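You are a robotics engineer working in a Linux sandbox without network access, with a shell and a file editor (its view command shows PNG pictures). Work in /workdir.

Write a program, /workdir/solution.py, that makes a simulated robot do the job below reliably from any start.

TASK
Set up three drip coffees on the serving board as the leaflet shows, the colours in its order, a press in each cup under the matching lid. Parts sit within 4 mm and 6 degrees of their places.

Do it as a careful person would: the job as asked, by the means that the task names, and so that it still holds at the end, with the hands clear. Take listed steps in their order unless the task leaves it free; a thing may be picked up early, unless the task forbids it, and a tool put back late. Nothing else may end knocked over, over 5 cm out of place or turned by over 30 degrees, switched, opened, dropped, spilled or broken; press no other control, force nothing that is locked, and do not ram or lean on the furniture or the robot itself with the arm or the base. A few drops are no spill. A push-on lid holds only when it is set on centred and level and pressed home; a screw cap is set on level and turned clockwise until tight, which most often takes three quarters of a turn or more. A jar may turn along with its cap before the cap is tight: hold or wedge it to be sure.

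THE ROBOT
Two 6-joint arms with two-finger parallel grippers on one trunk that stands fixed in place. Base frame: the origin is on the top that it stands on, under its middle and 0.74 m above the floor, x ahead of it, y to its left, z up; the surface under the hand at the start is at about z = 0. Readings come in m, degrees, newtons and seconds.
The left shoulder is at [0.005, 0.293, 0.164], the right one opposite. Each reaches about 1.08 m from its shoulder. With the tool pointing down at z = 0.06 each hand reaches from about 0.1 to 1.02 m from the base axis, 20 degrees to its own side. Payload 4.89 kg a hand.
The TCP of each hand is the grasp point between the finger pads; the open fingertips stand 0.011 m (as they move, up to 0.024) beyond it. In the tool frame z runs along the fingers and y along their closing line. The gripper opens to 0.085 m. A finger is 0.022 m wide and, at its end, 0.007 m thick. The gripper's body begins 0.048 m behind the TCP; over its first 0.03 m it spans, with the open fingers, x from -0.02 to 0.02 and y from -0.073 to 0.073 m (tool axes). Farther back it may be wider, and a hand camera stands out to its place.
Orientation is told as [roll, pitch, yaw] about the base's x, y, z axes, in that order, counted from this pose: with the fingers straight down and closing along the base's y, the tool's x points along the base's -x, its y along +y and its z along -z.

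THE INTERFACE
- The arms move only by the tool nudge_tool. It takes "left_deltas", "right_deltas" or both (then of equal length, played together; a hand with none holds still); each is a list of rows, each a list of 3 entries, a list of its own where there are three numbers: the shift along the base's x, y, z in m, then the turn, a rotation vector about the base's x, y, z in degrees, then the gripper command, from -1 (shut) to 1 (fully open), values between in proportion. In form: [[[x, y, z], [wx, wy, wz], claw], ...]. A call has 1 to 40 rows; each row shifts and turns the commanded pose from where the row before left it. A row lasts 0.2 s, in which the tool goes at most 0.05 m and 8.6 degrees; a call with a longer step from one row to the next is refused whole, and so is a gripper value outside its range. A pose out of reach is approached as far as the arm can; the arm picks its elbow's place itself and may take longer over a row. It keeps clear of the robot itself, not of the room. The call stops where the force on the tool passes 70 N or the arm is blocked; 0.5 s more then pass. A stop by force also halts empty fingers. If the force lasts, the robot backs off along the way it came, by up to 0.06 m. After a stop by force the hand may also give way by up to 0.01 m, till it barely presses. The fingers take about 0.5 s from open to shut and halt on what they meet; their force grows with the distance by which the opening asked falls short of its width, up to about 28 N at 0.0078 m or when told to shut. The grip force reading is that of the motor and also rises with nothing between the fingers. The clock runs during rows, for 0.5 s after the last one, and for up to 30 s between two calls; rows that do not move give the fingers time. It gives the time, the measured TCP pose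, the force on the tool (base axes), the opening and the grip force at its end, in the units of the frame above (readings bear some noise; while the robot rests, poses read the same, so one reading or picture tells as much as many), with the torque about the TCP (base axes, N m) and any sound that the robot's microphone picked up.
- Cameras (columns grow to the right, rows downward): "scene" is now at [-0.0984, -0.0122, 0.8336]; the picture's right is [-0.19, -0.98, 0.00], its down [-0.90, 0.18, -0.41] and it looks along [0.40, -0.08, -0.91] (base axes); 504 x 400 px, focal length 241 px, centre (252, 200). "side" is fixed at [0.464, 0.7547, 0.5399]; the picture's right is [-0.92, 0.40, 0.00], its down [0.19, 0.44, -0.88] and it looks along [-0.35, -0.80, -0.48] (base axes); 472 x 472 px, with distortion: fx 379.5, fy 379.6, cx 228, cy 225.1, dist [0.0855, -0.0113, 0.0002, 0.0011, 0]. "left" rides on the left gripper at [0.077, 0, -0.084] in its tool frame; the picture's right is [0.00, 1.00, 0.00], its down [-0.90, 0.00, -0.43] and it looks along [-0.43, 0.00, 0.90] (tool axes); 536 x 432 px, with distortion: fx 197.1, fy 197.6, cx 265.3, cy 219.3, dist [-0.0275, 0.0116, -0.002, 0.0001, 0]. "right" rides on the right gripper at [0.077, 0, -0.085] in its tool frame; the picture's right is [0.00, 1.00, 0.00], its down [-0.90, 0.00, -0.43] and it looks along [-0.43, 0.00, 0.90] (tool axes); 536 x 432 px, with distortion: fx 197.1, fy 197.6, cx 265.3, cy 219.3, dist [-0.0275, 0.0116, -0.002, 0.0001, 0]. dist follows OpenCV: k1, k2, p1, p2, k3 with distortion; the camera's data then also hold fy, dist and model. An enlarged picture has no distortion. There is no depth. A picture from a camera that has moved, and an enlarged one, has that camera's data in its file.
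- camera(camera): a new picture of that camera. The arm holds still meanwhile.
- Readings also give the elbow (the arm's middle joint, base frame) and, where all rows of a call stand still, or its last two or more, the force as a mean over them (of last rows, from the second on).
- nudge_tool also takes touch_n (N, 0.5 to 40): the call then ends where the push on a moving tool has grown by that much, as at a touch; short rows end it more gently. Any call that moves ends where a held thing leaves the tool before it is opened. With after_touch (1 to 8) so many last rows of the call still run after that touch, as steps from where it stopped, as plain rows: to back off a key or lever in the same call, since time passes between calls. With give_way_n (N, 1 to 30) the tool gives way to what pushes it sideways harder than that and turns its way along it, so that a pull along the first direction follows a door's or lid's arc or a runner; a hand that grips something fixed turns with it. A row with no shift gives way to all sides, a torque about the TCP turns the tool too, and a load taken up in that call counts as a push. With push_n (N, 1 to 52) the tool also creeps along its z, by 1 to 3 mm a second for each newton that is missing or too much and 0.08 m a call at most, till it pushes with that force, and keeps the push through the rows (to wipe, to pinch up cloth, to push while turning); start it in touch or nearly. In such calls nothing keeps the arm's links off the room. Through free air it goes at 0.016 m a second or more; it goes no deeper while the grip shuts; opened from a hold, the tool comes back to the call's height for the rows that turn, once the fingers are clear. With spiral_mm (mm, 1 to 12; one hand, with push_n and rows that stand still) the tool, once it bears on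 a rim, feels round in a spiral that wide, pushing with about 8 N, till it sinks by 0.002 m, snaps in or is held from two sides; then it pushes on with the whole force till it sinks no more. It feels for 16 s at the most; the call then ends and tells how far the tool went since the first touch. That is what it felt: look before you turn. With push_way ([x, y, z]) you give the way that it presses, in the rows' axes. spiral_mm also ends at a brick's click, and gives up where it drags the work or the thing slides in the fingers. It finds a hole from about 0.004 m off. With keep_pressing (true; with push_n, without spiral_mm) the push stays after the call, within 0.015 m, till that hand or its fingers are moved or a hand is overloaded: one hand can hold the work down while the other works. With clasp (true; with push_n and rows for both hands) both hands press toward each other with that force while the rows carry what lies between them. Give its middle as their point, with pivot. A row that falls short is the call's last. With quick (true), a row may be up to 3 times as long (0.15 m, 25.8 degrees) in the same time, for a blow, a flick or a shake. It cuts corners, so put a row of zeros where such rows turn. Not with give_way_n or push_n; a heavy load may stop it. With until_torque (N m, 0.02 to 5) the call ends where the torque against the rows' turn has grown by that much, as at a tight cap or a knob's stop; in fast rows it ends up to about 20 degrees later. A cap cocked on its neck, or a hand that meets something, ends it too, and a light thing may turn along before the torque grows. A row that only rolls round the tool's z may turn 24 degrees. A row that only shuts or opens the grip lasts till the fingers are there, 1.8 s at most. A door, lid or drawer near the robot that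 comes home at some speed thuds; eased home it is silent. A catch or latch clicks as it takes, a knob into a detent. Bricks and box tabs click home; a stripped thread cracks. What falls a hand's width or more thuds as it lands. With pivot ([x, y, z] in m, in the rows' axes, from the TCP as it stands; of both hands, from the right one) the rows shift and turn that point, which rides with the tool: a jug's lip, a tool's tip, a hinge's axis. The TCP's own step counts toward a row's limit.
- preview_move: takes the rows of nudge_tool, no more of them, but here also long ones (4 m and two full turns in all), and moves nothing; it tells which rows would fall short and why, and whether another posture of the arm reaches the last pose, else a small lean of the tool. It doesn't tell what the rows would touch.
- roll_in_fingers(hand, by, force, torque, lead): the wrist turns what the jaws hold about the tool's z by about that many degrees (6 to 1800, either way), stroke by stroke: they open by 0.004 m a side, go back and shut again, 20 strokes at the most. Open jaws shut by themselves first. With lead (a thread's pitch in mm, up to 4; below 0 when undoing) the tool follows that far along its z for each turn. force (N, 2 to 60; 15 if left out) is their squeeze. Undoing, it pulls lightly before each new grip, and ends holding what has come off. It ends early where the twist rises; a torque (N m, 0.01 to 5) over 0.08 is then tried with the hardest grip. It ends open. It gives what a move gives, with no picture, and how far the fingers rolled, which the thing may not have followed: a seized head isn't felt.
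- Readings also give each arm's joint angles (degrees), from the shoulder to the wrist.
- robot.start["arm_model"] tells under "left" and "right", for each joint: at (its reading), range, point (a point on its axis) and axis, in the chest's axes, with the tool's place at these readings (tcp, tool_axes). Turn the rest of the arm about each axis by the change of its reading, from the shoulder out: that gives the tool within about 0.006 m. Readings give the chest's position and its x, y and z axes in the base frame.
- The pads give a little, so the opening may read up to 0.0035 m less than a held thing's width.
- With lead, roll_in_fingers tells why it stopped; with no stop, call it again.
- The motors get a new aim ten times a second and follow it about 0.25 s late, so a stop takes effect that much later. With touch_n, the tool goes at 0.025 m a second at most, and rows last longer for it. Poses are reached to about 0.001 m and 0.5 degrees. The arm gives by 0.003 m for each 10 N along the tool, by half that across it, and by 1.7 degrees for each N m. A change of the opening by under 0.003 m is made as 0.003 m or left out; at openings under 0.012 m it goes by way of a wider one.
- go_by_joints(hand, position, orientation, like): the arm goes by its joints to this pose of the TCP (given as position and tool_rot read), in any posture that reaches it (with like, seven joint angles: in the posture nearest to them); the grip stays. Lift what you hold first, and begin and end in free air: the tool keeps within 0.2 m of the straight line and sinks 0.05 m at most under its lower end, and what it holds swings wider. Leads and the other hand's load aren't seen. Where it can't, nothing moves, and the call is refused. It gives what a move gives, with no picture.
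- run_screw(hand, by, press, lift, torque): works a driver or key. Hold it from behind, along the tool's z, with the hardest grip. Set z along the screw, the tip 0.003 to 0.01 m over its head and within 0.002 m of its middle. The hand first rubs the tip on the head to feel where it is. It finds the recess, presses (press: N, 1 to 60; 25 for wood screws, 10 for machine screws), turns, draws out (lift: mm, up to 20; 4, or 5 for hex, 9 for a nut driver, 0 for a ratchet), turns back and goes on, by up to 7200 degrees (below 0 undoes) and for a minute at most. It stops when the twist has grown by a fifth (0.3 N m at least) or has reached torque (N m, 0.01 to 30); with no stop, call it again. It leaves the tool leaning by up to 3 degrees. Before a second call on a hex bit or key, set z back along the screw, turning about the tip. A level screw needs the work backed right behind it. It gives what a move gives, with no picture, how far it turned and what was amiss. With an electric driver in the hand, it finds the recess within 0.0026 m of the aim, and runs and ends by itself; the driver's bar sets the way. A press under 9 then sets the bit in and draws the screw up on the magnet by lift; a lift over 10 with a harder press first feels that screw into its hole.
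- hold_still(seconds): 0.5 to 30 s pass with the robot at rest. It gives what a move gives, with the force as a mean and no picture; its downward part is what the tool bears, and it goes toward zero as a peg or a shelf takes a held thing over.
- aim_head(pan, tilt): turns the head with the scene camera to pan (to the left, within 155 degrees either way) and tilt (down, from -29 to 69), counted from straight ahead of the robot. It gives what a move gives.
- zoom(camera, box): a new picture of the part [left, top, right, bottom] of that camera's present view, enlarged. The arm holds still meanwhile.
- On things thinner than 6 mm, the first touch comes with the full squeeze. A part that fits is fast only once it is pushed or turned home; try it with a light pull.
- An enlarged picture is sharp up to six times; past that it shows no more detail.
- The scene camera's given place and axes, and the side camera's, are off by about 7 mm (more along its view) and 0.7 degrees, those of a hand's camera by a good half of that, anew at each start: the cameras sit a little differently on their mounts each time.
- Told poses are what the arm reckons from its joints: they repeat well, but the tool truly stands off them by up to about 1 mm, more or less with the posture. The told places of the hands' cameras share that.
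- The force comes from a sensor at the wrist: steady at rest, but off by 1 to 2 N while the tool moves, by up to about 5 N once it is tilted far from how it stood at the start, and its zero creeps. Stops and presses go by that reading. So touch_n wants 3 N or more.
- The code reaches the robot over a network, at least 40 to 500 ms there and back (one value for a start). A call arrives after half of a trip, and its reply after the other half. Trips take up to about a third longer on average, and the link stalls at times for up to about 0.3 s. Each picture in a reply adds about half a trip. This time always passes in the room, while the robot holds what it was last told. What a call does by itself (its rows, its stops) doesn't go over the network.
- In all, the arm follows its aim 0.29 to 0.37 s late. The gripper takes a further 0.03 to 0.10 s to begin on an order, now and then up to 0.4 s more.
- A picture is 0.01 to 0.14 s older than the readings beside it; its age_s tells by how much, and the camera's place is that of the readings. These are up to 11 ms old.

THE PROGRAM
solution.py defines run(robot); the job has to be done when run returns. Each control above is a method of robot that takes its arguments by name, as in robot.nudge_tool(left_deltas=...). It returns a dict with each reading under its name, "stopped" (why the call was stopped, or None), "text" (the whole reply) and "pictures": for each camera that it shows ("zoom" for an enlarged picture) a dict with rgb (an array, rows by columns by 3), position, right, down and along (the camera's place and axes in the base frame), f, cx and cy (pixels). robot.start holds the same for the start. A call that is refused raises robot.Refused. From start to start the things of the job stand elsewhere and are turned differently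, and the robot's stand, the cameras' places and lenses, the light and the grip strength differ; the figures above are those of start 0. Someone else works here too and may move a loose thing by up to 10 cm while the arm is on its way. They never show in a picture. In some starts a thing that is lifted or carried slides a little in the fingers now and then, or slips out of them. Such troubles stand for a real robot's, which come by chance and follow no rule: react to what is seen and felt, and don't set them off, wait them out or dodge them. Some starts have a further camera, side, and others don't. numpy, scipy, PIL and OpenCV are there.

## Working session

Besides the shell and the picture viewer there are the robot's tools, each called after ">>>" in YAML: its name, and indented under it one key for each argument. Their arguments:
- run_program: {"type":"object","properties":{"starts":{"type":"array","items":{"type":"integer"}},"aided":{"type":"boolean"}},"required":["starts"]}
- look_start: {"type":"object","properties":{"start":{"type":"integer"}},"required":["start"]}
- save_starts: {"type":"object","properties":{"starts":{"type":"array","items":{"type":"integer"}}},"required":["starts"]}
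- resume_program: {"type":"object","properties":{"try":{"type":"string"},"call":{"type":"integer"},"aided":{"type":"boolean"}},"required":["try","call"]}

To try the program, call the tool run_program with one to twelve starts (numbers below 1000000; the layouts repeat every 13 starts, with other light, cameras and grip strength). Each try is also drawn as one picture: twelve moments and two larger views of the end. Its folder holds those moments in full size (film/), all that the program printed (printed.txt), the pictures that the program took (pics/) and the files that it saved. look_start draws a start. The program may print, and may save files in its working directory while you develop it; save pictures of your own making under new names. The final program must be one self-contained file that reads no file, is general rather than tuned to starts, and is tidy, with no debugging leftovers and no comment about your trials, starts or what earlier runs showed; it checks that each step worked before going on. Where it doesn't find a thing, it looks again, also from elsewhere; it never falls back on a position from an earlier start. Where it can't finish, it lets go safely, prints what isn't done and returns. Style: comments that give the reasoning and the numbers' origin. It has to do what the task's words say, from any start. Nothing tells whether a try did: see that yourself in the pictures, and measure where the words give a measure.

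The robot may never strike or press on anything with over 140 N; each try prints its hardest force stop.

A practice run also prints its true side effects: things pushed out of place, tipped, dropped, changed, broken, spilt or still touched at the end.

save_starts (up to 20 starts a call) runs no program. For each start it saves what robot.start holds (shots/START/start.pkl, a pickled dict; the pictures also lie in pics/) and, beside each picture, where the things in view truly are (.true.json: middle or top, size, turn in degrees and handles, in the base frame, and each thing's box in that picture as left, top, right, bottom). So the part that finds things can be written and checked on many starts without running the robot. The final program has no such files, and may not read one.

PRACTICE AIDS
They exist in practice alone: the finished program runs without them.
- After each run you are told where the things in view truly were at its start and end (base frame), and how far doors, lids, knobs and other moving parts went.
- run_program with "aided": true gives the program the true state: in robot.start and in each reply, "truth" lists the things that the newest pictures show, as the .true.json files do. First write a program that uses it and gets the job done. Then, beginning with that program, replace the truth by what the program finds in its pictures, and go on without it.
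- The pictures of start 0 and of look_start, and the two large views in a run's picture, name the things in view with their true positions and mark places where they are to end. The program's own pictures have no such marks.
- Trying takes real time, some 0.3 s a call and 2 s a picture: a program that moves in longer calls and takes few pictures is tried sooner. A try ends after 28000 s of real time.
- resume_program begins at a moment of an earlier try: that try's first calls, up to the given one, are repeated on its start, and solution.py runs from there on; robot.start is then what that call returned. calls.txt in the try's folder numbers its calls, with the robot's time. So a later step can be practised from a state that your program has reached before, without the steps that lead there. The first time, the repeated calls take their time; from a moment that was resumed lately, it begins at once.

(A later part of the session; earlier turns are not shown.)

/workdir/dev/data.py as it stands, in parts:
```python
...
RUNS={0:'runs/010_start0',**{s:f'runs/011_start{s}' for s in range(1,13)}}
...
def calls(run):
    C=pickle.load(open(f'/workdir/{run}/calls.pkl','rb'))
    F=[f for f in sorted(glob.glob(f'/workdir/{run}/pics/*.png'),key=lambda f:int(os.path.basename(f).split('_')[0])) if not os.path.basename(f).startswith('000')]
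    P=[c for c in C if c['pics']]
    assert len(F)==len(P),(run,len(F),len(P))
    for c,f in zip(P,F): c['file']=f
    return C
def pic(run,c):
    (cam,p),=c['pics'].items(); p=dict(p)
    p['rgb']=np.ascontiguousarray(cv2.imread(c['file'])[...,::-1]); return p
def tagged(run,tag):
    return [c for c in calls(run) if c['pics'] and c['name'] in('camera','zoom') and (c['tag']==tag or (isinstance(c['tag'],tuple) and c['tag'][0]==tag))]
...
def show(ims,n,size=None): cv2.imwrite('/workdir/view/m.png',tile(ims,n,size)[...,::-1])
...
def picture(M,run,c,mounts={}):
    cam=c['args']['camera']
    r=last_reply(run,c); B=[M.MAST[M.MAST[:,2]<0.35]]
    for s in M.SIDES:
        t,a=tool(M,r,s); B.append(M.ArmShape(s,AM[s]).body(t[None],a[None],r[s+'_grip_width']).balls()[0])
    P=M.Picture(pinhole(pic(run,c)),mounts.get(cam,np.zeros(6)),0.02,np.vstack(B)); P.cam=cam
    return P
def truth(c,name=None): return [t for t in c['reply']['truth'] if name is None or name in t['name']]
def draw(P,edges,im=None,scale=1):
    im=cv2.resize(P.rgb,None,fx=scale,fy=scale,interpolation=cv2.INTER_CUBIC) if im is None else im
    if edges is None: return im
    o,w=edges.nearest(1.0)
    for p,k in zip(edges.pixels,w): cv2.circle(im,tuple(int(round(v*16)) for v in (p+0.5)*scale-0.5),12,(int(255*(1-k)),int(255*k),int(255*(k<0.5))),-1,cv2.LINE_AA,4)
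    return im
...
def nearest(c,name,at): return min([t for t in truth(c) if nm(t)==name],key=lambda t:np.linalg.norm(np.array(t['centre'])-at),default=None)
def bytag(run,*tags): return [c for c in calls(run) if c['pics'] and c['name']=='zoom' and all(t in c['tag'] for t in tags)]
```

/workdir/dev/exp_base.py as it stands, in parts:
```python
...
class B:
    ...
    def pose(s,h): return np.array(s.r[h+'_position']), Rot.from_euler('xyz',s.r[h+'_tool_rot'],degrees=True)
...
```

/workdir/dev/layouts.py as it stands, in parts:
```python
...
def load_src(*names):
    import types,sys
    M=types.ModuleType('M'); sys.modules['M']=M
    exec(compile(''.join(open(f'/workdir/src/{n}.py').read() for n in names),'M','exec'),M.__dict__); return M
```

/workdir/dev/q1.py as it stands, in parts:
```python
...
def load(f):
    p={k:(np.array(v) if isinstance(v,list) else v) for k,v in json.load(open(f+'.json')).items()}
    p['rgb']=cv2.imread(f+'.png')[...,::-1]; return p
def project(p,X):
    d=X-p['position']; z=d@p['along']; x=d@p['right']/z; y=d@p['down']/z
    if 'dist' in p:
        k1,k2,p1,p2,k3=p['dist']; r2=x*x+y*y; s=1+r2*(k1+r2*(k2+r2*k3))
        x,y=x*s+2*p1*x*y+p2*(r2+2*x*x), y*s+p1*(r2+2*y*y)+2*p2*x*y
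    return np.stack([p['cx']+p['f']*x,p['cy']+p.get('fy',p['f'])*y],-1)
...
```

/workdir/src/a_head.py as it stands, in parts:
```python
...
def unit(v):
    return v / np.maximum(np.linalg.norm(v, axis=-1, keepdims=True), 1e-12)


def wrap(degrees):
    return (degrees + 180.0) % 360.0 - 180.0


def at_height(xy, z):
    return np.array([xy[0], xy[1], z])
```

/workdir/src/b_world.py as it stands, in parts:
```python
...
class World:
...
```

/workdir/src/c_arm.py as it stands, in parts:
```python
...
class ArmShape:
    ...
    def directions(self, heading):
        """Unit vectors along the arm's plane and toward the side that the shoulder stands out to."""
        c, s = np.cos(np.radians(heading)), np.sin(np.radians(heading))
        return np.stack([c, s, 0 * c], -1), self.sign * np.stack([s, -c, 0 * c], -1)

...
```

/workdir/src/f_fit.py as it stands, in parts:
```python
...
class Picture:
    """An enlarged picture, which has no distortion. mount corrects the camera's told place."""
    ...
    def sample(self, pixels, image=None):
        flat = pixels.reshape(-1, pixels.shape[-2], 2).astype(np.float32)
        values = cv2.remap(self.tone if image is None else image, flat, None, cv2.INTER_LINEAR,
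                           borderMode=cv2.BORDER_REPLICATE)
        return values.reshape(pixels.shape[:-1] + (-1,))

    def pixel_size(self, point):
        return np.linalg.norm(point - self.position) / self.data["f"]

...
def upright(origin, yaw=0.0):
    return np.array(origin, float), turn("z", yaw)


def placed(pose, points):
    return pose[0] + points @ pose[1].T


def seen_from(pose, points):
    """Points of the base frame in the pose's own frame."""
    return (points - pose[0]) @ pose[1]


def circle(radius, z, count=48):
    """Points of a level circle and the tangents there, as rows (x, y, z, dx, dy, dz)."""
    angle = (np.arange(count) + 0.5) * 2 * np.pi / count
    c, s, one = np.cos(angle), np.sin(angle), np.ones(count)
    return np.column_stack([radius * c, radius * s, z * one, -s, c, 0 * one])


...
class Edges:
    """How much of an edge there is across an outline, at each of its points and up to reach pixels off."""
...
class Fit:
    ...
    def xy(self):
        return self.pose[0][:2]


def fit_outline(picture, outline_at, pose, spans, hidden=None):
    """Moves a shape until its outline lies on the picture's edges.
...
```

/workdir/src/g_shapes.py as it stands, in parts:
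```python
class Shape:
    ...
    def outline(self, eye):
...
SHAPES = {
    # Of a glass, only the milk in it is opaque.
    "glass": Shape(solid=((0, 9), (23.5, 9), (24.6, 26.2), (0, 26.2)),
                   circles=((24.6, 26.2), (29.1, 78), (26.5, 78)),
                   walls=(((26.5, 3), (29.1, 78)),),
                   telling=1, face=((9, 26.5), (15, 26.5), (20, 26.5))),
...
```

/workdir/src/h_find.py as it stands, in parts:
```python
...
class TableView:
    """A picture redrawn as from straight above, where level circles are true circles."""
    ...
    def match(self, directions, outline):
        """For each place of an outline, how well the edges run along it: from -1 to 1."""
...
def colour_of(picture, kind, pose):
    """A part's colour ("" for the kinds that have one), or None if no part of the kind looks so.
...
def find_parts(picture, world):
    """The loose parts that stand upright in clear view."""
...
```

```bash
cd /workdir && for s in 3 6 9 11; do echo "== $s"; grep -n -B7 -A3 SETBACK runs/017_start$s/log.txt | cut -c1-230; done
```

```text
== 3
53-[141]   fit glass sup 0.79 shift [-0.3 -0.4] true-me [-0.6 -0.4  0. ] tilt 0
54-[141]   seat 0.79 [-0.  2.]
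55-[142]   load firm 0.85 slid 0.86 off [-0.1  0.2 -1. ] tilt 0.1 w 0.0589 true-me [-0.8 -0.4  0. ] tilt 0
56-[144]   lowered True [-0.4 -0.3 -0.2] touch
57-[147]   fit red cup sup 0.77 shift [-0.7  0.3] true-me [-0.9 -0.7  0. ] tilt 0
58-[147] PLAN black cup [0.4646 0.2693] -> 1 [ 0.254  -0.1147] left park 120.0 lean 0.0 -10.0 -30.0 0.8
59-[152]   note [] missing {} extra {}
60:[152] SETBACK the black cup is no longer where it was
61-[160]   note ['gold lid', 'press', 'press'] missing {'press': 1, 'pot': 1, 'red lid': 1, 'black cup': 1, 'black lid': 1} extra {}
62-[161]   note ['pot', 'gold lid', 'press'] missing {'press': 1, 'red lid': 1, 'black cup': 1, 'black lid': 1} extra {}
63-[162]   note [] missing {'press': 1, 'red lid': 1, 'black cup': 1, 'black lid': 1} extra {}
--
153-[378]   lowered False [-0.5 -0.4 13.3] touch
154-[382]   seat 0.78 [-0.3  2.4]
155-[383]   load firm 0.58 slid 0.58 off [-3.1  0.2  4.2] tilt 0.3 w 0.0505 true-me [ 1.5 -2.8 -4.1] tilt 3
156-[385]   lowered False [ 0.1 -0.2 12.5] touch
157-[389]   seat 0.78 [0.1 2.2]
158-[390]   load firm 0.57 slid 0.57 off [-3.2  0.6  4.1] tilt 0.2 w 0.0505 true-me [ 1.4 -2.4 -3.7] tilt 4
159-[392]   lowered False [ 0.1 -0.2 12.7] touch
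160:[393] SETBACK the pot would not go home
161-[406]   note ['pot'] missing {} extra {}
162-[407]   note [] missing {} extra {}
163-[408]   note [] missing {} extra {}
== 6
91-[237]   lowered True [0.2 0.8 0.1] touch
92-[240]   fit press sup 0.70 shift [ 0.  -0.1] true-me [-0.3 -1.   0. ] tilt 0
93-[240] PLAN press [ 0.277  -0.3646] -> 0 [0.2971 0.1568] right park 120.0 lean 12.0 -10.0 40.0 1.2
94-[243]   note ['press', 'red lid'] missing {} extra {}
95-[245]   fit press sup 0.82 shift [0.3 0.3] true-me [-0.8 -1.4  0. ] tilt 0
96-[252]   take True 0.0115
97-[254]   !! nudge_tool heard: thud / stopped in row 21 (right hand): the held thing left the tool; the commanded pose is now the measured one
98:[254] SETBACK the right hand was stopped: stopped in row 21 (right hand): the held thing left the tool; the commanded pose is now the measured one
99-[260]   note [] missing {'press': 1, 'pot': 1, 'red lid': 1, 'gold lid': 1, 'black lid': 1} extra {}
100-[261]   note ['gold lid', 'black lid'] missing {'press': 1, 'pot': 1, 'red lid': 1} extra {}
101-[262]   note [] missing {'press': 1, 'pot': 1, 'red lid': 1} extra {}
== 9
10-[28] mount 3 (array([ 0.003 , -0.0039, -0.0047, -0.0036,  0.0037, -0.0024]), array([  0.266 ,   0.1026, 272.9609]), np.float64(0.9007801257988508))
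11-[39] mount 3 (array([-0.003 ,  0.0034,  0.004 ,  0.0009,  0.0017, -0.0038]), array([  0.2635,   0.1036, 272.6244]), np.float64(0.905706965723107))
12-[39] SURVEYED ['gold', 'black', 'red'] [  0.2635   0.1036 272.6244] [0.5456 0.0081 6.0205] [('black lid', [0.331, -0.284]), ('press', [0.153, -0.271]), ('pot', [0.078, 0.125]), ('glass', [0.054, 0.23]), ('gold lid', [0.365, -0.
13-[39] PLAN glass [0.0538 0.2302] -> 0 [0.2576 0.2335] right park 150.0 lean 0.0 70.0 50.0 0.9
14-[44]   note ['pot', 'glass'] missing {} extra {}
15-[46]   fit glass sup 0.65 shift [-0.2  0.4] true-me [ 1.9 -1.2  0. ] tilt 0
16-[51]   take True 0.0585
17:[55] SETBACK there is no free way for the right hand
18-[69]   note ['black lid', 'press', 'press'] missing {'glass': 3, 'press': 1, 'pot': 1, 'red cup': 1, 'red lid': 1, 'gold cup': 1, 'gold lid': 1, 'black cup': 1} extra {}
19-[70]   note ['pot', 'glass', 'gold lid', 'red lid', 'black lid', 'press', 'press'] missing {'glass': 2, 'press': 1, 'red cup': 1, 'gold cup': 1, 'black cup': 1} extra {}
20-[71]   note ['gold cup', 'glass'] missing {'glass': 2, 'press': 1, 'red cup': 1, 'black cup': 1} extra {}
== 11
46-[127]   load firm 0.88 slid 0.88 off [-0.1  0.7 -0.2] tilt 0.0 w 0.0576 true-me [-1.6 -0.5  0.2] tilt 0
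47-[129]   lowered True [ 0.8 -0.7  0. ] touch
48-[132]   fit gold cup sup 0.76 shift [ 0.2 -0.6] true-me [-1.3 -1.4  0. ] tilt 0
49-[132] PLAN red cup [0.4143 0.1038] -> 2 [0.2495 0.0419] left park 120.0 lean 0.0 -30.0 -40.0 0.1
50-[135]   note ['red cup', 'press', 'press'] missing {} extra {}
51-[137]   fit red cup sup 0.90 shift [0.1 0. ] true-me [-1.5 -1.3  0. ] tilt 0
52-[142]   !! nudge_tool stopped in row 6 (left hand): the held thing left the tool; the commanded pose is now the measured one
53:[142] SETBACK the left hand was stopped: stopped in row 6 (left hand): the held thing left the tool; the commanded pose is now the measured one
54-[148]   note ['red lid', 'gold lid'] missing {'press': 3, 'pot': 1, 'red cup': 1, 'black cup': 1, 'black lid': 1} extra {}
55-[149]   note ['pot', 'gold lid', 'red lid', 'black lid', 'press'] missing {'press': 2, 'red cup': 1, 'black cup': 1} extra {}
56-[150]   note [] missing {'press': 2, 'red cup': 1, 'black cup': 1} extra {}
```

```bash
cd /workdir && sed -n 138,185p runs/017_start3/log.txt | cut -c1-200; echo; sed -n 60,72p runs/017_start3/log.txt | cut -c1-400
```

```text
[344]   take True 0.014
[347]   fit red cup sup 0.88 shift [0.3 0.2] true-me [-0.   1.4  0. ] tilt 0
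[347]   seat 0.88 [-1.5  0.2]
[348]   load firm 0.73 slid 0.74 off [-1.6 -1.1 -0.6] tilt 0.1 w 0.014 true-me [0.4 1.  0.8] tilt 0
[350]   lowered True [ 0.1  0.1 -0.5] touch
[353]   fit red lid sup 0.81 shift [-0.3  0.5] true-me [0.3 1.9 0.5] tilt 0
[353] PLAN pot [ 0.4245 -0.2619] -> 3 [ 0.2438 -0.2924] left park 150.0 lean 0.0 -50.0 -50.0 3.7
[358]   note ['pot'] missing {} extra {}
[360]   fit pot sup 0.46 shift [0.2 0.2] true-me [-0.5 -0.8  0.5] tilt 0
[364]   take True 0.0505
[367]   seat 0.80 [-0.2  2.1]
[368]   load firm 0.49 slid 0.56 off [-0.7  0.8  3.7] tilt 3.3 w 0.0505 true-me [ 1.7 -2.3 -3.9] tilt 0
[371]   lowered False [-0.   0.7 12.2] touch
[375]   seat 0.77 [-0.2  2.2]
[376]   load firm 0.61 slid 0.62 off [-3.  -0.1  4.3] tilt 0.5 w 0.0505 true-me [ 1.8 -2.3 -4.7] tilt 3
[378]   lowered False [-0.5 -0.4 13.3] touch
[382]   seat 0.78 [-0.3  2.4]
[383]   load firm 0.58 slid 0.58 off [-3.1  0.2  4.2] tilt 0.3 w 0.0505 true-me [ 1.5 -2.8 -4.1] tilt 3
[385]   lowered False [ 0.1 -0.2 12.5] touch
[389]   seat 0.78 [0.1 2.2]
[390]   load firm 0.57 slid 0.57 off [-3.2  0.6  4.1] tilt 0.2 w 0.0505 true-me [ 1.4 -2.4 -3.7] tilt 4
[392]   lowered False [ 0.1 -0.2 12.7] touch
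[393] SETBACK the pot would not go home
[406]   note ['pot'] missing {} extra {}
[407]   note [] missing {} extra {}
[408]   note [] missing {} extra {}
[409]   note ['pot'] missing {} extra {}
[410]   note ['pot'] missing {} extra {}
[411]   note [] missing {} extra {}
[411] SURVEYED ['gold', 'black', 'red'] [  0.2519  -0.1507 266.716 ] [ 0.5474 -0.0997  1.1739] [('pot', [0.425, -0.272])]
[411] PLAN pot [ 0.4246 -0.2718] -> 3 [ 0.2438 -0.2924] left park 150.0 lean 12.0 -50.0 -40.0 4.0
[416]   note ['pot'] missing {} extra {}
[418]   fit pot sup 0.61 shift [ 0.6 -0.1] true-me [-0.5 -0.3  0.5] tilt 0
[423]   take True 0.0505
[426]   seat 0.75 [-0.1  2.3]
[427]   load firm 0.47 slid 0.59 off [-2.1  0.6  2.7] tilt 0.6 w 0.0505 true-me [ 0.3 -1.2 -2.4] tilt 0
[429]   lowered True [0.1 0.  2.8] touch
[432]   fit pot sup 0.76 shift [ 0.6 -0.9] true-me [-0.3 -0.   0.5] tilt 0
[433]   fit gold lid sup 0.76 shift [ -2.6 -10.4] true-me [2.  9.8 0.5] tilt 0
[433]   fit black lid sup 0.70 shift [-1.9 -8. ] true-me [1.7 8.7 0.5] tilt 0
[433]   fit red lid sup 0.82 shift [-1.7 -7.3] true-me [2.  9.2 0.5] tilt 0
[433]   fit pot sup 0.62 shift [-3.8 -8.5] true-me [3.5 8.4 0.5] tilt 0

[152] SETBACK the black cup is no longer where it was
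[160]   note ['gold lid', 'press', 'press'] missing {'press': 1, 'pot': 1, 'red lid': 1, 'black cup': 1, 'black lid': 1} extra {}
[161]   note ['pot', 'gold lid', 'press'] missing {'press': 1, 'red lid': 1, 'black cup': 1, 'black lid': 1} extra {}
[162]   note [] missing {'press': 1, 'red lid': 1, 'black cup': 1, 'black lid': 1} extra {}
[163]   note ['pot', 'black lid', 'press'] missing {'press': 1, 'red lid': 1, 'black cup': 1} extra {}
[164]   note ['black cup', 'pot'] missing {'press': 1, 'red lid': 1} extra {}
[165]   note ['black cup'] missing {'press': 1, 'red lid': 1} extra {}
[168]   note [] missing {'press': 1, 'red lid': 1} extra {}
[169]   note ['black cup'] missing {'press': 1, 'red lid': 1} extra {}
[170]   note ['black cup'] missing {'press': 1, 'red lid': 1} extra {}
[175]   note ['press', 'black lid', 'press', 'red lid'] missing {} extra {}
[176]   note ['pot', 'press', 'black lid', 'red lid', 'press'] missing {} extra {}
[177]   note ['pot', 'black lid'] missing {} extra {}
```

```bash
cd /workdir && cat > /tmp/a.py <<'E'
import sys; sys.path.insert(0,'dev')
from data import *
run='runs/017_start3'
C=calls(run)
ims=[pic(run,c)['rgb'] for c in C if c['pics'] and c['n'] in (152,370,374,375,382,383)]
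print([(c['n'],c['tag'][:3]) for c in C if c['pics'] and 365<c['n']<392])
for c in C:
    if c['n']==152:
        for t in truth(c): print(t['name'],t['centre'])
show(ims,3,420)
E
python /tmp/a.py; cat dev/layouts.py | head -40
```

```text
[(367, ('locate_seat', 'put', 'carry_out')), (368, ('locate_load', 'put', 'carry_out')), (375, ('locate_seat', 'put', 'carry_out')), (376, ('locate_load', 'put', 'carry_out')), (382, ('locate_seat', 'put', 'carry_out')), (383, ('locate_load', 'put', 'carry_out')), (389, ('locate_seat', 'put', 'carry_out')), (390, ('locate_load', 'put', 'carry_out'))]
serving board [0.252, -0.149, 0.01]
coffee glass [0.259, -0.019, 0.047]
gold phin cup [0.259, -0.019, 0.111]
phin press [0.291, -0.406, 0.023]
gold phin lid [0.004, -0.221, 0.019]
coffee glass [0.248, -0.207, 0.047]
black phin cup [0.463, 0.275, 0.032]
phin press [0.111, -0.236, 0.023]
black phin lid [0.466, -0.408, 0.019]
coffee glass [0.253, -0.113, 0.047]
red phin cup [0.247, -0.207, 0.111]
phin press [0.179, -0.492, 0.023]
red phin lid [0.254, -0.593, 0.019]
sugar pot [0.426, -0.26, 0.031]
leaflet [0.64, -0.088, 0.133]
import json,glob,numpy as np,pickle
def things(s):
    seen={}
    for f in glob.glob(f'/workdir/shots/{s}/pics/*.true.json'):
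        for t in json.load(open(f))['things']: seen[(t['name'],tuple(t['centre']))]=t
    return list(seen.values())
KN={'glass':'glass','cup':'cup','press':'press','lid':'lid','pot':'pot'}
def kc(t):
    w=t['name'].split(); return (KN.get(w[-1]), w[0] if w[0] in('red','gold','black') else '')
def world_of(M,T):
    w=M.World()
    for t in T:
        k,c=kc(t)
        if k: w.parts.append(M.Part(k,c,np.array(t['centre'][:2])))
        elif t['name']=='serving board': w.board=np.array(t['centre'][:2]+[t['yaw']])
        elif t['name']=='leaflet':
            a=np.radians(t['yaw']+90); w.leaflet=np.array([t['centre'][0]-0.0965*np.cos(a),t['centre'][1]-0.0965*np.sin(a),t['yaw']+90])
    return w
def load_src(*names):
    import types,sys
    M=types.ModuleType('M'); sys.modules['M']=M
    exec(compile(''.join(open(f'/workdir/src/{n}.py').read() for n in names),'M','exec'),M.__dict__); return M
```

View /workdir/view/m.png

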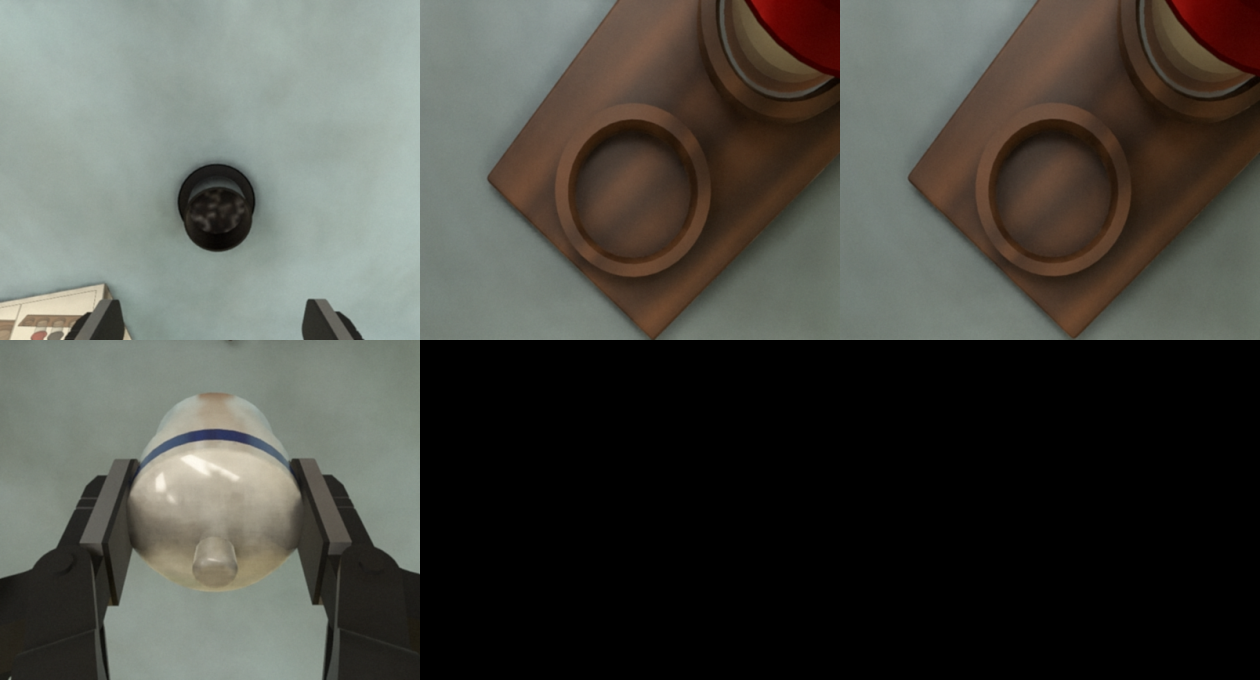

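```bash
cd /workdir && cat src/h_find.py; cat dev/t_held.py
```

```text
# ---------------------------------------------------------------------------------------------
# Finding things without a guess of where they are
# ---------------------------------------------------------------------------------------------

TABLE_AREA = ((-0.08, 0.68), (-0.78, 0.78))     # its extent in x and y, as far as the hands can work on it


class TableView:
    """A picture redrawn as from straight above, where level circles are true circles."""

    def __init__(self, picture, cell):
        self.picture, self.cell = picture, cell
        coarse = np.stack(np.meshgrid(*(np.arange(*span, 0.02) for span in TABLE_AREA), [0.02], indexing="ij"), -1)
        seen = coarse[self.picture.looks_down_on(coarse)][:, :2]
        low, high = (seen.min(0) - 0.03, seen.max(0) + 0.03) if len(seen) else (np.zeros(2), np.full(2, 0.1))
        self.xy = np.stack(np.meshgrid(*map(np.arange, low, high, (cell, cell)), indexing="ij"), -1)

    def directions(self, z):
        """Edge directions in the level at z, as the cosine and sine of twice their normal's angle.

        Doubling the angle makes it the same whichever side of the edge is the brighter one.
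        """
        points = np.dstack([self.xy, np.full(self.xy.shape[:2], z)])
        sharpness = self.cell / self.picture.pixel_size(points[self.picture.looks_down_on(points)].mean(axis=0))
        tone = cv2.GaussianBlur(self.picture.tone, (0, 0), max(0.4 * sharpness, 0.3))
        dx, dy = np.gradient(self.picture.sample(self.picture.project(points), tone), axis=(0, 1))
        xx, yy, xy = (cv2.GaussianBlur((a * b).sum(axis=2), (0, 0), 0.7) for a, b in ((dx, dx), (dy, dy), (dx, dy)))
        scale = self.picture.looks_down_on(points) / (xx + yy + (EDGE_CONTRAST / 2) ** 2)
        return (xx - yy) * scale, 2 * xy * scale

    def match(self, directions, outline):
        """For each place of an outline, how well the edges run along it: from -1 to 1."""
        cells = np.rint(outline[:, :2] / self.cell).astype(int)
        half = np.abs(cells).max(axis=0)
        tx, ty = outline[:, 3], outline[:, 4]
        total = 0
        for field_, weights in zip(directions, (ty * ty - tx * tx, -2 * tx * ty)):
            kernel = np.zeros(2 * half + 1, np.float32)
            np.add.at(kernel, tuple((cells + half).T), weights / len(outline))
            total = total + cv2.filter2D(field_.astype(np.float32), -1, kernel, borderType=cv2.BORDER_CONSTANT)
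        return total


def colour_of(picture, kind, pose):
    """A part's colour ("" for the kinds that have one), or None if no part of the kind looks so.

    The face is compared with the table round it, so that light and colour cast drop out. The limits
    lie between the ranges that the kinds take up in sample pictures from all three cameras.
    """
    shape, eye = SHAPES[kind], seen_from(pose, picture.position)

    def log_colours(points):
        points = placed(pose, points[~shape.hides(points, eye)])
        points = points[picture.shows(points)]
        return np.log(picture.sample(picture.project(points)[None], picture.rgb)[0] + 4.0) if len(points) > 9 else None

    face = log_colours(shape.face)
    around = log_colours(np.vstack([circle(r, -pose[0][2])[:, :3] for r in (0.05, 0.065, 0.08)]))
    if face is None or around is None:
        return None
    table_like = around[:, 2] - around[:, 0] + 0.3 * around[:, 1]       # bluish and bright
    red, green, blue = np.median(face, axis=0) - np.median(around[table_like >= np.percentile(table_like, 60)], axis=0)
    warmth, redness = red - blue, red - green
    looks = {("glass", ""): green > -0.05 and 0.27 < warmth < 0.8,
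             ("press", ""): -0.6 < green < 0.7 and -0.05 < warmth < 0.65,
             ("pot", ""): green > 0.12 and 0.05 < warmth < 0.32}
    for painted in ("cup", "lid"):
        looks[painted, "black"] = green < -0.7 and warmth < 0.7 and redness < 0.45
        looks[painted, "red"] = redness > 0.75 and warmth > 0.8
        looks[painted, "gold"] = green > -0.8 and warmth > 0.65 and 0.12 < redness < 0.7
    return next((colour for (k, colour), fits in looks.items() if k == kind and fits), None)


# Least support for a find, and a head start where two kinds fit in one spot: a cup's mouth also
# passes for a lid, and milk or the pot's top for a press, far better than the other way round.
LEAST_SUPPORT = {"cup": 0.5, "glass": 0.42, "pot": 0.42, "lid": 0.5, "press": 0.5}
HEAD_START = {"cup": 0.25, "glass": 0.2, "pot": 0.2, "lid": 0.0, "press": 0.0}


def find_parts(picture, world):
    """The loose parts that stand upright in clear view."""
    view = TableView(picture, 0.0015)
    seen = World([p for p in world.parts if p.ring is not None], world.board, world.leaflet)

    def is_free(kind, xy):
        face = SHAPES[kind].face + at_height(xy, 0)
        return seen.clearing([xy])[0] > 0.005 and seen.covers(face, picture.position).mean() < 0.4

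    fits = []
    for kind, shape in SHAPES.items():
        match = np.mean([view.match(view.directions(z), circle(r, z, 120)) for r, z in shape.telling], axis=0)
        peaks = (match == ndimage.maximum_filter(match, 15)) & (match > (0.3 if kind == "cup" else 0.45))
        for xy in view.xy[peaks][np.argsort(-match[peaks])[:15]]:
            if is_free(kind, xy):
                fit = fit_outline(picture, shape.outline, upright(at_height(xy, 0)), (0.004, 0.004, 0, 0, 0, 0),
                                  lambda points: seen.covers(points, picture.position))
                colour = colour_of(picture, kind, fit.pose)
                if fit.support > LEAST_SUPPORT[kind] and fit.share_seen > 0.35 and colour is not None:
                    fits.append((fit.support + HEAD_START[kind], kind, colour, fit))
    found = []
    for _, kind, colour, fit in sorted(fits, key=lambda entry: -entry[0]):
        if is_free(kind, fit.xy):
            # A part that is half cut off is not sure enough to count, but it does take up its spot.
            seen.parts.append(Part(kind, colour, fit.xy, doubt=picture.doubt(fit.pose[0])))
            if fit.share_seen > 0.7:
                found.append(seen.parts[-1])
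    return found


def find_board(picture):
    """The place of the board's slab, or None. Which end has the small ring is still open."""
    view = TableView(picture, 0.003)
    directions, slab = view.directions(SLAB_Z), slab_outline(np.zeros(3))
    best, place = 0.45, None
    for yaw in np.arange(0.0, 180.0, 2.0):
        match = view.match(directions, (slab.reshape(-1, 3) @ turn("z", yaw).T).reshape(-1, 6))
        if match.max() > best:
            best, place = match.max(), np.append(view.xy.reshape(-1, 2)[match.argmax()], yaw)
    return place


def on_leaflet(across, up):
    """Points of the leaflet's face in its own frame, from shares of its width and its height."""
    across, up = np.broadcast_arrays(across, up)
    return np.stack([up * LEAFLET_DEPTH, (1 - 2 * across) * LEAFLET_HALF_WIDTH, up * LEAFLET_TOP], axis=-1)


def find_leaflet(picture):
    """The leaflet's place, or None. It stands behind the parts and faces the robot."""
    corners = on_leaflet([0.0, 0.0, 1.0, 1.0], [0.0, 1.0, 1.0, 0.0])
    outline = np.vstack([line(corners[k - 1], corners[k], 50) for k in range(4)])
    fits = [fit_outline(picture, lambda _eye: outline, upright((x, y, 0)), (0.06, 0.08, 0, 0, 0, 0.25))
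            for x in (0.46, 0.55, 0.64) for y in np.arange(-0.36, 0.37, 0.12)]
    fits.sort(key=lambda fit: -fit.support * fit.share_seen)
    # The head camera's own error shows as a tilt and a height, so those are left free at the end.
    fits = [fit_outline(picture, lambda _eye: outline, fit.pose, (0.02, 0.02, 0.015, 0, 0, 0.06)) for fit in fits[:4]]
    best = max(fits, key=lambda fit: fit.support * fit.share_seen)
    return best.pose if best.support * best.share_seen > 0.5 else None


def read_order(picture, leaflet):
    """The colours at the large rings, from the leaflet's drawing of the set from above; or None.

    That drawing is the only solid dark strip on the sheet. It shows the board to scale, and its white
    disc, the sugar pot, tells which end has the small ring.
    """
    across, up = np.meshgrid(np.linspace(0, 1, 840), np.linspace(1, 0, 610))      # 0.5 mm a cell
    sheet = picture.sample(picture.project(placed(leaflet, on_leaflet(across, up))), picture.rgb).astype(float)
    sheet /= np.median(sheet, axis=(0, 1))                                        # the paper becomes 1, 1, 1
    blots, _ = ndimage.label(ndimage.binary_opening(ndimage.binary_fill_holes(sheet[..., 2] < 0.6), np.ones((7, 7))))
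    for label, box in enumerate(ndimage.find_objects(blots), 1):
        strip = sheet[box]
        height, length = strip.shape[:2]
        if length < 100 or not 2.8 < length / height < 4.4 or (blots[box] == label).mean() < 0.8:
            continue
        for drawn in (strip, strip[:, ::-1]):
            inks = []
            for along, *_ in RINGS:
                spots = np.rint((circle(0.015, 0)[:, :2] + [along, 0] + BOARD_HALF) / BOARD_HALF / 2 * [length, height])
                red, green, blue = np.median(drawn[spots[:, 1].astype(int), spots[:, 0].astype(int)], axis=0)
                inks.append("white" if blue > 0.6 else "black" if red < 0.42 else "red" if green < 0.6 * red else "gold")
            if inks[3] == "white" and sorted(inks[:3]) == sorted(COLOURS):
                return inks[:3]
    return None
import sys,time; sys.path.insert(0,'/workdir/dev')
from data import *
from multiprocessing import Pool
np.set_printoptions(precision=1,suppress=True,linewidth=200)
M=load_src('a_head','b_world','c_arm','d_plan','f_fit','g_board','g_shapes','h_find')
MO=pickle.load(open('/workdir/dev/mounts.pkl','rb'))
def one(s):
    r=RUNS[s]; out=[]
    for c in tagged(r,'held'):
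        cam=c['args']['camera']
        if cam!='left': continue
        m=MO[s] if not isinstance(MO[s],dict) else MO[s]['left']
        P=picture(M,r,c,{cam:m}); name=c['tag'][1]; kind=name.split()[-1]; t,a=tool(M,last_reply(r,c),cam)
        y=M.unit(a[:,1]*[1,1,0]); axes=np.column_stack([np.cross(y,M.UP),y,M.UP])
        foot0=t-M.grasp_offset(kind,a); h=M.KINDS[kind].height
        t0=time.time()
        f=M.fit_outline(P,M.SHAPES[kind].outline,(foot0,axes),(0.012,0.0015,0.012,0,0.12,0))
        dt=time.time()-t0
        T=nearest(c,name,foot0+h/2*M.UP); cen=M.placed(f.pose,np.array([0,0,h/2]))
        tilt=np.degrees(np.arccos(f.pose[1][2,2]))
        err=(cen-T['centre'])@axes*1000; slid=(T['centre']-foot0-h/2*M.UP)@axes*1000
        im=draw(P,f.edges); cv2.putText(im,f'{s} {name} {f.support:.2f} {err}',(5,20),0,0.6,(255,255,0),2)
        out.append((s,kind,f.support,f.share_seen,err,tilt,T['tilt'],slid,dt,im))
    return out
if __name__=='__main__':
    with Pool(2) as p: R=sum(p.map(one,[s for s in RUNS if s in MO]),[])
    for k in M.KINDS:
        Q=[x for x in R if x[1]==k]; E=np.array([x[4] for x in Q])
        print(k,len(Q),'mean',E.mean(0),'sd',E.std(0),'support',np.round(100*np.percentile([x[2] for x in Q],[0,25,50])),'share',np.round(100*min(x[3] for x in Q)),'t',round(np.mean([x[8] for x in Q]),2))
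        for x in Q:
            if np.abs(x[4]).max()>1.5 or abs(x[5]-x[6])>1.5 or np.abs(x[7]).max()>2.5: print('   ',x[0],f'{x[2]:.2f}',x[4],'tilt',round(x[5],1),x[6],'slid',x[7])
    ims=[]
    for k in M.KINDS: ims+=[x[9] for x in sorted([x for x in R if x[1]==k],key=lambda x:-np.abs(x[4]).max())[:3]]
    show(ims,5,360)
```

```bash
cd /workdir && cat > /tmp/a.py <<'E'
import sys; sys.path.insert(0,'dev')
from data import *
np.set_printoptions(precision=4,suppress=True,linewidth=200)
M=load_src('a_head','b_world','c_arm','d_plan','f_fit','g_board','g_shapes','h_find')
run='runs/017_start3'
C=calls(run)
c=[c for c in C if c['n']==152][0]
P=picture(M,run,c,{'left':np.array([-0.0001, -0.0023,  0.0054, -0.0065,  0.0028,  0.0021])})
print(c['args'])
sh=M.SHAPES['cup']
view=M.TableView(P,0.0015)
for r,z in sh.telling:
    m=view.match(view.directions(z),M.circle(r,z,120)); print(m.max(),view.xy.reshape(-1,2)[m.argmax()])
f=M.fit_outline(P,sh.outline,M.upright((0.463,0.275,0)),(0.004,0.004,0,0,0,0))
print(f.pose[0],f.support,f.share_seen,M.colour_of(P,'cup',f.pose))
print(M.find_parts(P,M.World()))
import re
print(open(run+'/log.txt').read().split('SURVEYED')[1][:100])
w=M.World([],np.array([  0.2519,  -0.1507, 266.716 ]),np.array([ 0.5474, -0.0997,  1.1739]))
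print(M.find_parts(P,w))
im=draw(P,f.edges,scale=2); px=(P.project(np.array([0.463,0.275,0.03]))*2).astype(int)
show([im[px[1]-200:px[1]+200,px[0]-200:px[0]+200]],1)
E
python /tmp/a.py
```

```text
{'camera': 'left', 'box': [133, 28, 394, 288]}
0.8572016 [0.477 0.274]
0.877199 [0.459  0.2755]
[0.4637 0.2756 0.    ] 0.6571645765096985 1.0 black
[]
 ['gold', 'black', 'red'] [  0.2519  -0.1507 266.716 ] [ 0.5474 -0.0997  1.1739] [('gold lid', [0.00
[]
```

```bash
cd /workdir && cat >> /tmp/a.py <<'E'
ms=[view.match(view.directions(z),M.circle(r,z,120)) for r,z in sh.telling]
m=np.mean(ms,0)
pk=(m==M.ndimage.maximum_filter(m,15))&(m>0.3)
for xy,v in zip(view.xy[pk],m[pk]):
    f=M.fit_outline(P,sh.outline,M.upright(M.at_height(xy,0)),(0.004,0.004,0,0,0,0))
    print(xy,v,f.xy,f.support,M.colour_of(P,'cup',f.pose))
i=np.unravel_index(np.linalg.norm(view.xy-[0.4637,0.2756],axis=2).argmin(),m.shape)
for q in ms+[m]: print(q[i[0]-6:i[0]+12,i[1]].round(2))
print(P.position,P.pixel_size(np.array([0.46,0.27,0])))
E
python /tmp/a.py | tail -8
```

```text
[]
 ['gold', 'black', 'red'] [  0.2519  -0.1507 266.716 ] [ 0.5474 -0.0997  1.1739] [('gold lid', [0.00
[]
[0.4575 0.2755] 0.7860141 [0.4618 0.2759] 0.4436681427870408 black
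[0.66 0.75 0.75 0.67 0.6  0.61 0.61 0.6  0.6  0.58 0.57 0.66 0.77 0.82 0.84 0.84 0.84 0.82]
[0.46 0.63 0.82 0.88 0.87 0.87 0.87 0.87 0.78 0.6  0.48 0.36 0.25 0.22 0.22 0.16 0.07 0.05]
[0.56 0.69 0.79 0.77 0.74 0.74 0.74 0.73 0.69 0.59 0.52 0.51 0.51 0.52 0.53 0.5  0.46 0.44]
[0.3888 0.2829 0.2737] 0.0008687533167076657
```

View /workdir/view/m.png

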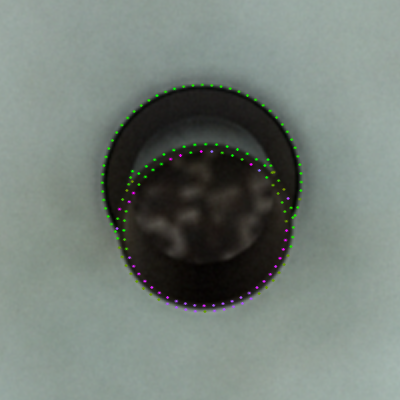

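```bash
cd /workdir && cat >> dev/data.py <<'E'
import re
def mounts(run):
    """mounts from the log, by side, in order of calibration"""
    out={}; C=calls(run)
    for l in open(f'/workdir/{run}/log.txt'):
        m=re.match(r'\[(\d+)\] mount \d \(array\(\[(.*?)\]\)',l)
        if m:
            side=[c for c in C if c['n']<=int(m[1]) and c['name']=='zoom'][-1]['args']['camera']
            out[side]=np.array([float(x) for x in m[2].split(',')])
    return out
GOOD=[f'runs/017_start{s}' for s in (2,3,5,6,8,9,11)]
ALLM=('a_head','b_world','c_arm','d_plan','f_fit','g_board','g_shapes','h_find')
E
cat > /tmp/a.py <<'E'
import sys; sys.path.insert(0,'dev')
from data import *
np.set_printoptions(precision=4,suppress=True,linewidth=200)
M=load_src(*ALLM)
ims=[]
for run in GOOD[:4]:
    mo=mounts(run)
    L=[l for l in open(run+'/log.txt')]
    n0=int([l for l in L if 'PLAN pot' in l][0][1:].split(']')[0])
    for tag in ('locate','locate_load'):
        c=[c for c in bytag(run,tag) if c['n']>n0][0]
        P=picture(M,run,c,mo); T=truth(c,'pot')[0]
        pose=M.upright(np.array(T['centre'])-[0,0,0.031])
        e=M.Edges(P,pose,M.SHAPES['pot'].outline(M.seen_from(pose,P.position)),3)
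        print(T, P.rgb.shape)
        ims.append(draw(P,e))
show(ims,4,450)
E
python /tmp/a.py | head -2
```

```text
{'name': 'sugar pot', 'centre': [0.357, 0.034, 0.031], 'size': [0.052, 0.052, 0.061], 'yaw': 92.0, 'tilt': 0, 'foot_top_z': [0.0, 0.061]} (434, 536, 3)
{'name': 'sugar pot', 'centre': [0.351, -0.155, 0.128], 'size': [0.052, 0.052, 0.061], 'yaw': 61.0, 'tilt': 0, 'foot_top_z': [0.098, 0.159]} (434, 536, 3)
```

View /workdir/view/m.png

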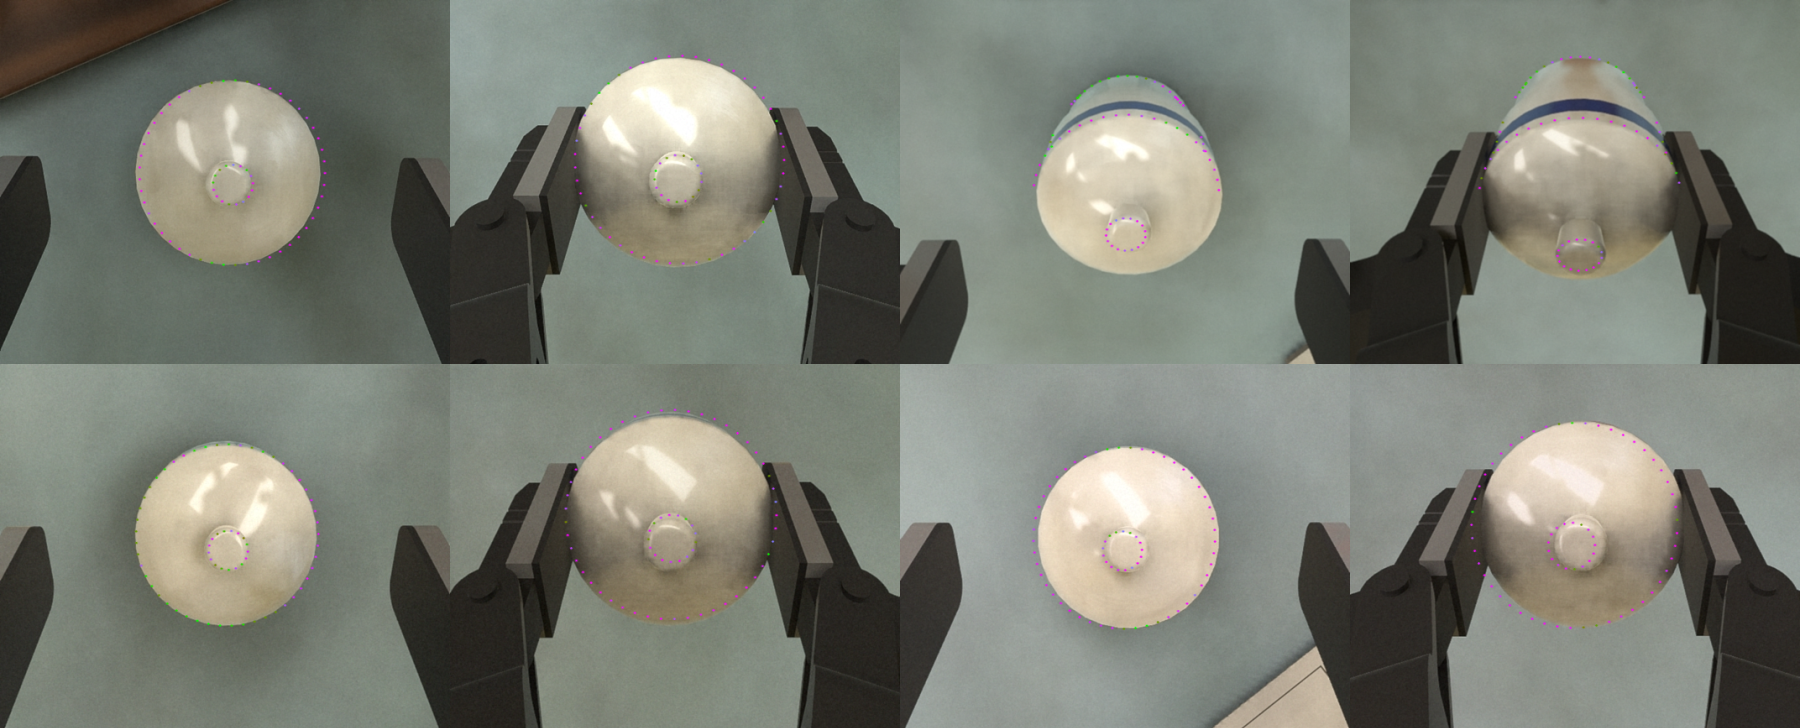

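```bash
cd /workdir && cat > /tmp/a.py <<'E'
import sys; sys.path.insert(0,'dev')
from data import *
from scipy.optimize import least_squares
np.set_printoptions(precision=2,suppress=True,linewidth=200)
M=load_src(*ALLM)
MO=pickle.load(open('/workdir/dev/mounts.pkl','rb'))
V=[]
for run in GOOD:
    mo=mounts(run)
    L=[l for l in open(run+'/log.txt')]
    n0=int([l for l in L if 'PLAN pot' in l][0][1:].split(']')[0])
    for tag in ('locate','locate_load'):
        for c in [c for c in bytag(run,tag) if c['n']>n0]:
            T=truth(c,'pot')
            if not T or T[0]['tilt']>0: continue
            P=picture(M,run,c,mo); T=T[0]
            pose=M.upright(np.array(T['centre'])-[0,0,0.0305 if T['foot_top_z'][0]>0.001 else 0.031])
            eye=M.seen_from(pose,P.position)
            V.append((run,c['n'],tag,P,pose)); print(run,c['n'],tag,eye*1000,round(np.degrees(np.arctan2(np.hypot(*eye[:2]),eye[2]-0.044))))
for s,r in RUNS.items():
    if s not in MO: continue
    for c in tagged(r,'held'):
        if 'pot' in c['tag'][1] and c['args']['camera']=='left':
            m=MO[s] if not isinstance(MO[s],dict) else MO[s]['left']
            P=picture(M,r,c,{'left':m}); T=truth(c,'pot')[0]
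            pose=M.upright(np.array(T['centre'])-[0,0,0.0305]); eye=M.seen_from(pose,P.position)
            V.append((r,c['n'],'held',P,pose)); print(r,c['n'],'held',T['tilt'],eye*1000,round(np.degrees(np.arctan2(np.hypot(*eye[:2]),eye[2]-0.044))))
pickle.dump([(a,b,c,dict(data=P.data,pos=P.position,axes=P.axes,bl=P.blockers),pose) for a,b,c,P,pose in V],open('/tmp/pots.pkl','wb'))
E
python /tmp/a.py
```

```text
runs/017_start2 317 locate [-25.77   7.98 195.93] 10
runs/017_start2 335 locate [-16.18  20.82 212.63] 9
runs/017_start2 327 locate_load [-15.29  21.01 152.32] 13
runs/017_start3 360 locate [-49.32  59.92 168.14] 32
runs/017_start3 418 locate [-36.43  45.35 183.51] 23
runs/017_start3 432 locate [-43.6   36.51 199.91] 20
runs/017_start3 368 locate_load [-50.03  59.02 124.34] 44
runs/017_start3 427 locate_load [-42.94  36.34 139.52] 30
runs/017_start5 320 locate [-29.33 -19.68 195.75] 13
runs/017_start5 333 locate [-22.25  23.5  212.35] 11
runs/017_start5 328 locate_load [-22.25  24.1  151.65] 17
runs/017_start6 384 locate [-19.27  22.05 192.37] 11
runs/017_start6 397 locate [-10.9   25.74 208.76] 10
runs/017_start6 392 locate_load [-10.39  26.34 148.47] 15
runs/017_start8 327 locate [-26.56  -7.28 197.74] 10
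runs/017_start8 344 locate [-15.22  23.15 214.89] 9
runs/017_start8 338 locate_load [-15.05  23.44 153.49] 14
runs/017_start9 331 locate [-18.9   31.32 204.68] 13
runs/017_start9 346 locate [-20.25  31.12 220.68] 12
runs/017_start9 340 locate_load [-20.15  30.73 160.28] 18
runs/017_start11 330 locate [-15.03  26.94 200.64] 11
runs/017_start11 343 locate [-14.83  26.44 218.03] 10
runs/017_start11 338 locate_load [-14.23  26.94 157.33] 15
runs/010_start0 277 held 0 [-42.41  39.73 148.18] 29
runs/011_start5 292 held 0 [-41.25  35.32 147.91] 28
runs/011_start7 278 held 0 [-35.45 -38.31 153.61] 25
runs/011_start9 280 held 0 [-21.21  29.76 160.56] 17
runs/011_start11 281 held 0 [-19.99  25.36 157.02] 16
```

```bash
cd /workdir && cat > /tmp/b.py <<'E'
import sys; sys.path.insert(0,'dev')
from data import *
from scipy.optimize import least_squares
np.set_printoptions(precision=2,suppress=True,linewidth=200)
M=load_src(*ALLM)
V=[]
for a,b,c,d,pose in pickle.load(open('/tmp/pots.pkl','rb')):
    P=M.Picture(d['data'],np.zeros(6),0.02,d['bl']); P.position,P.axes,P.blockers=d['pos'],d['axes'],d['bl']; V.append((a,b,c,P,pose))
# rim top, band top, band bottom, foot, knob top
par=np.array([26,45, 25.3,35, 25.3,30, 22,0.3, 5,60.5])
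def arcs(par,eye):
    out=[]
    b=np.arctan2(eye[1],eye[0])
    for k,(r,z) in enumerate(par.reshape(-1,2)/1000):
        c=M.circle(r,z,72); ang=np.abs(M.wrap(np.degrees(np.arctan2(c[:,1],c[:,0])-b)))
        elev=np.degrees(np.arctan2(np.hypot(*eye[:2]),eye[2]-z))
        keep=np.ones(72,bool) if k in(0,4) else (ang<(40 if k<3 else 30))&(np.hypot(*eye[:2])>(0.05 if k<3 else 0.065))
        out.append((k,keep,c))
    return out
# first scan the band along the near side
for a,b,c,P,pose in V:
    eye=M.seen_from(pose,P.position)
    if np.hypot(*eye[:2])>0.055:
        u=M.unit(eye[:2]); zs=np.arange(0,46,1)/1000
        pts=np.column_stack([np.outer(np.full(len(zs),0.025),u),zs])
        col=P.sample(P.project(M.placed(pose,pts))[None],P.rgb)[0].astype(int)
        print(a,b,c,'blue at',(zs[col[:,0]<0.75*col[:,2]]*1000).round())
off=np.zeros((len(V),3))
def build(par,o,i):
    a,b,c,P,pose=V[i]; p=(pose[0]+o/1000,pose[1]); eye=M.seen_from(pose,P.position)
    return p,np.vstack([cc[keep] for k,keep,cc in arcs(par,eye)])
import sys
par[3],par[5]=float(sys.argv[1]),float(sys.argv[2])
p0=par.copy()
for width in (6,4,3,2,1.5,1,1):
    ms=[]
    for i,v in enumerate(V):
        p,o=build(par,off[i],i); e=M.Edges(v[3],p,o,14); ms.append((e,*e.nearest(width)))
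    def res(x):
        pr,of=x[:10],x[10:].reshape(-1,3); R=[(pr-p0)/3,(of/[2,2,0.5]).ravel()]
        for i,(e,d,w) in enumerate(ms):
            p,o=build(pr,of[i]*[1,1,V[i][2]!='locate'],i)
            sh=V[i][3].project(M.placed(p,o[:,:3]))-e.pixels
            R.append(((sh*e.normals).sum(1)-d)*np.sqrt(w))
        return np.concatenate(R)
    x=least_squares(res,np.concatenate([par,off.ravel()]),loss='soft_l1').x; par,off=x[:10],x[10:].reshape(-1,3)
    print(width,par,np.mean([w.mean() for e,d,w in ms]))
print(off.mean(0),off.std(0))
show([draw(V[i][3],ms[i][0]) for i in (3,6,7,4,23,24,0,2)],4,450)
E
python /tmp/b.py 36 31
```

```text
runs/017_start3 360 locate blue at [33. 34. 35. 36.]
runs/017_start3 418 locate blue at []
runs/017_start3 432 locate blue at []
runs/017_start3 368 locate_load blue at [34. 35. 36. 37. 38.]
runs/017_start3 427 locate_load blue at []
runs/010_start0 277 held blue at []
6 [25.85 44.59 24.6  33.39 25.75 34.33 23.19  3.93  4.96 60.97] 0.7033100871741548
4 [25.79 44.77 24.27 32.1  25.9  34.99 23.01  3.73  4.95 61.25] 0.7870153200115871
3 [25.78 44.77 24.2  31.77 25.91 34.92 22.86  3.24  4.95 61.26] 0.78725876969112
2 [25.8  44.7  24.21 31.69 25.93 34.83 22.93  3.27  4.95 61.18] 0.7415465087622526
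1.5 [25.8  44.66 24.25 31.77 25.95 34.82 23.04  3.47  4.95 61.11] 0.6977532958512861
1 [25.81 44.6  24.3  31.84 25.99 34.79 23.2   3.79  4.95 61.  ] 0.620182321530252
1 [25.81 44.63 24.31 31.91 26.   34.85 23.23  3.93  4.95 60.98] 0.6275102466091179
[0.4  0.64 0.01] [0.74 0.98 0.59]
```

```bash
cd /workdir && sed -i 's/for width in (6,4,3,2,1.5,1,1)/for width in (4,3,3,2,1.5,1,1)/; s/25.3,35, 25.3,30/25.1,35, 25.1,30/; s#R=\[(pr-p0)/3,#R=[(pr-p0)/[3,3,0.2,3,0.2,3,3,0.2,3,3],#' /tmp/b.py; python /tmp/b.py 38.7 33.3 | tail -3
```

```text
1 [25.82 44.54 24.61 38.01 24.52 32.05 21.88  0.36  4.96 60.86] 0.5689167491921506
1 [25.83 44.46 24.63 37.97 24.56 32.07 21.96  0.37  4.97 60.78] 0.5741628780395027
[0.32 0.49 0.2 ] [0.77 0.88 0.71]
```

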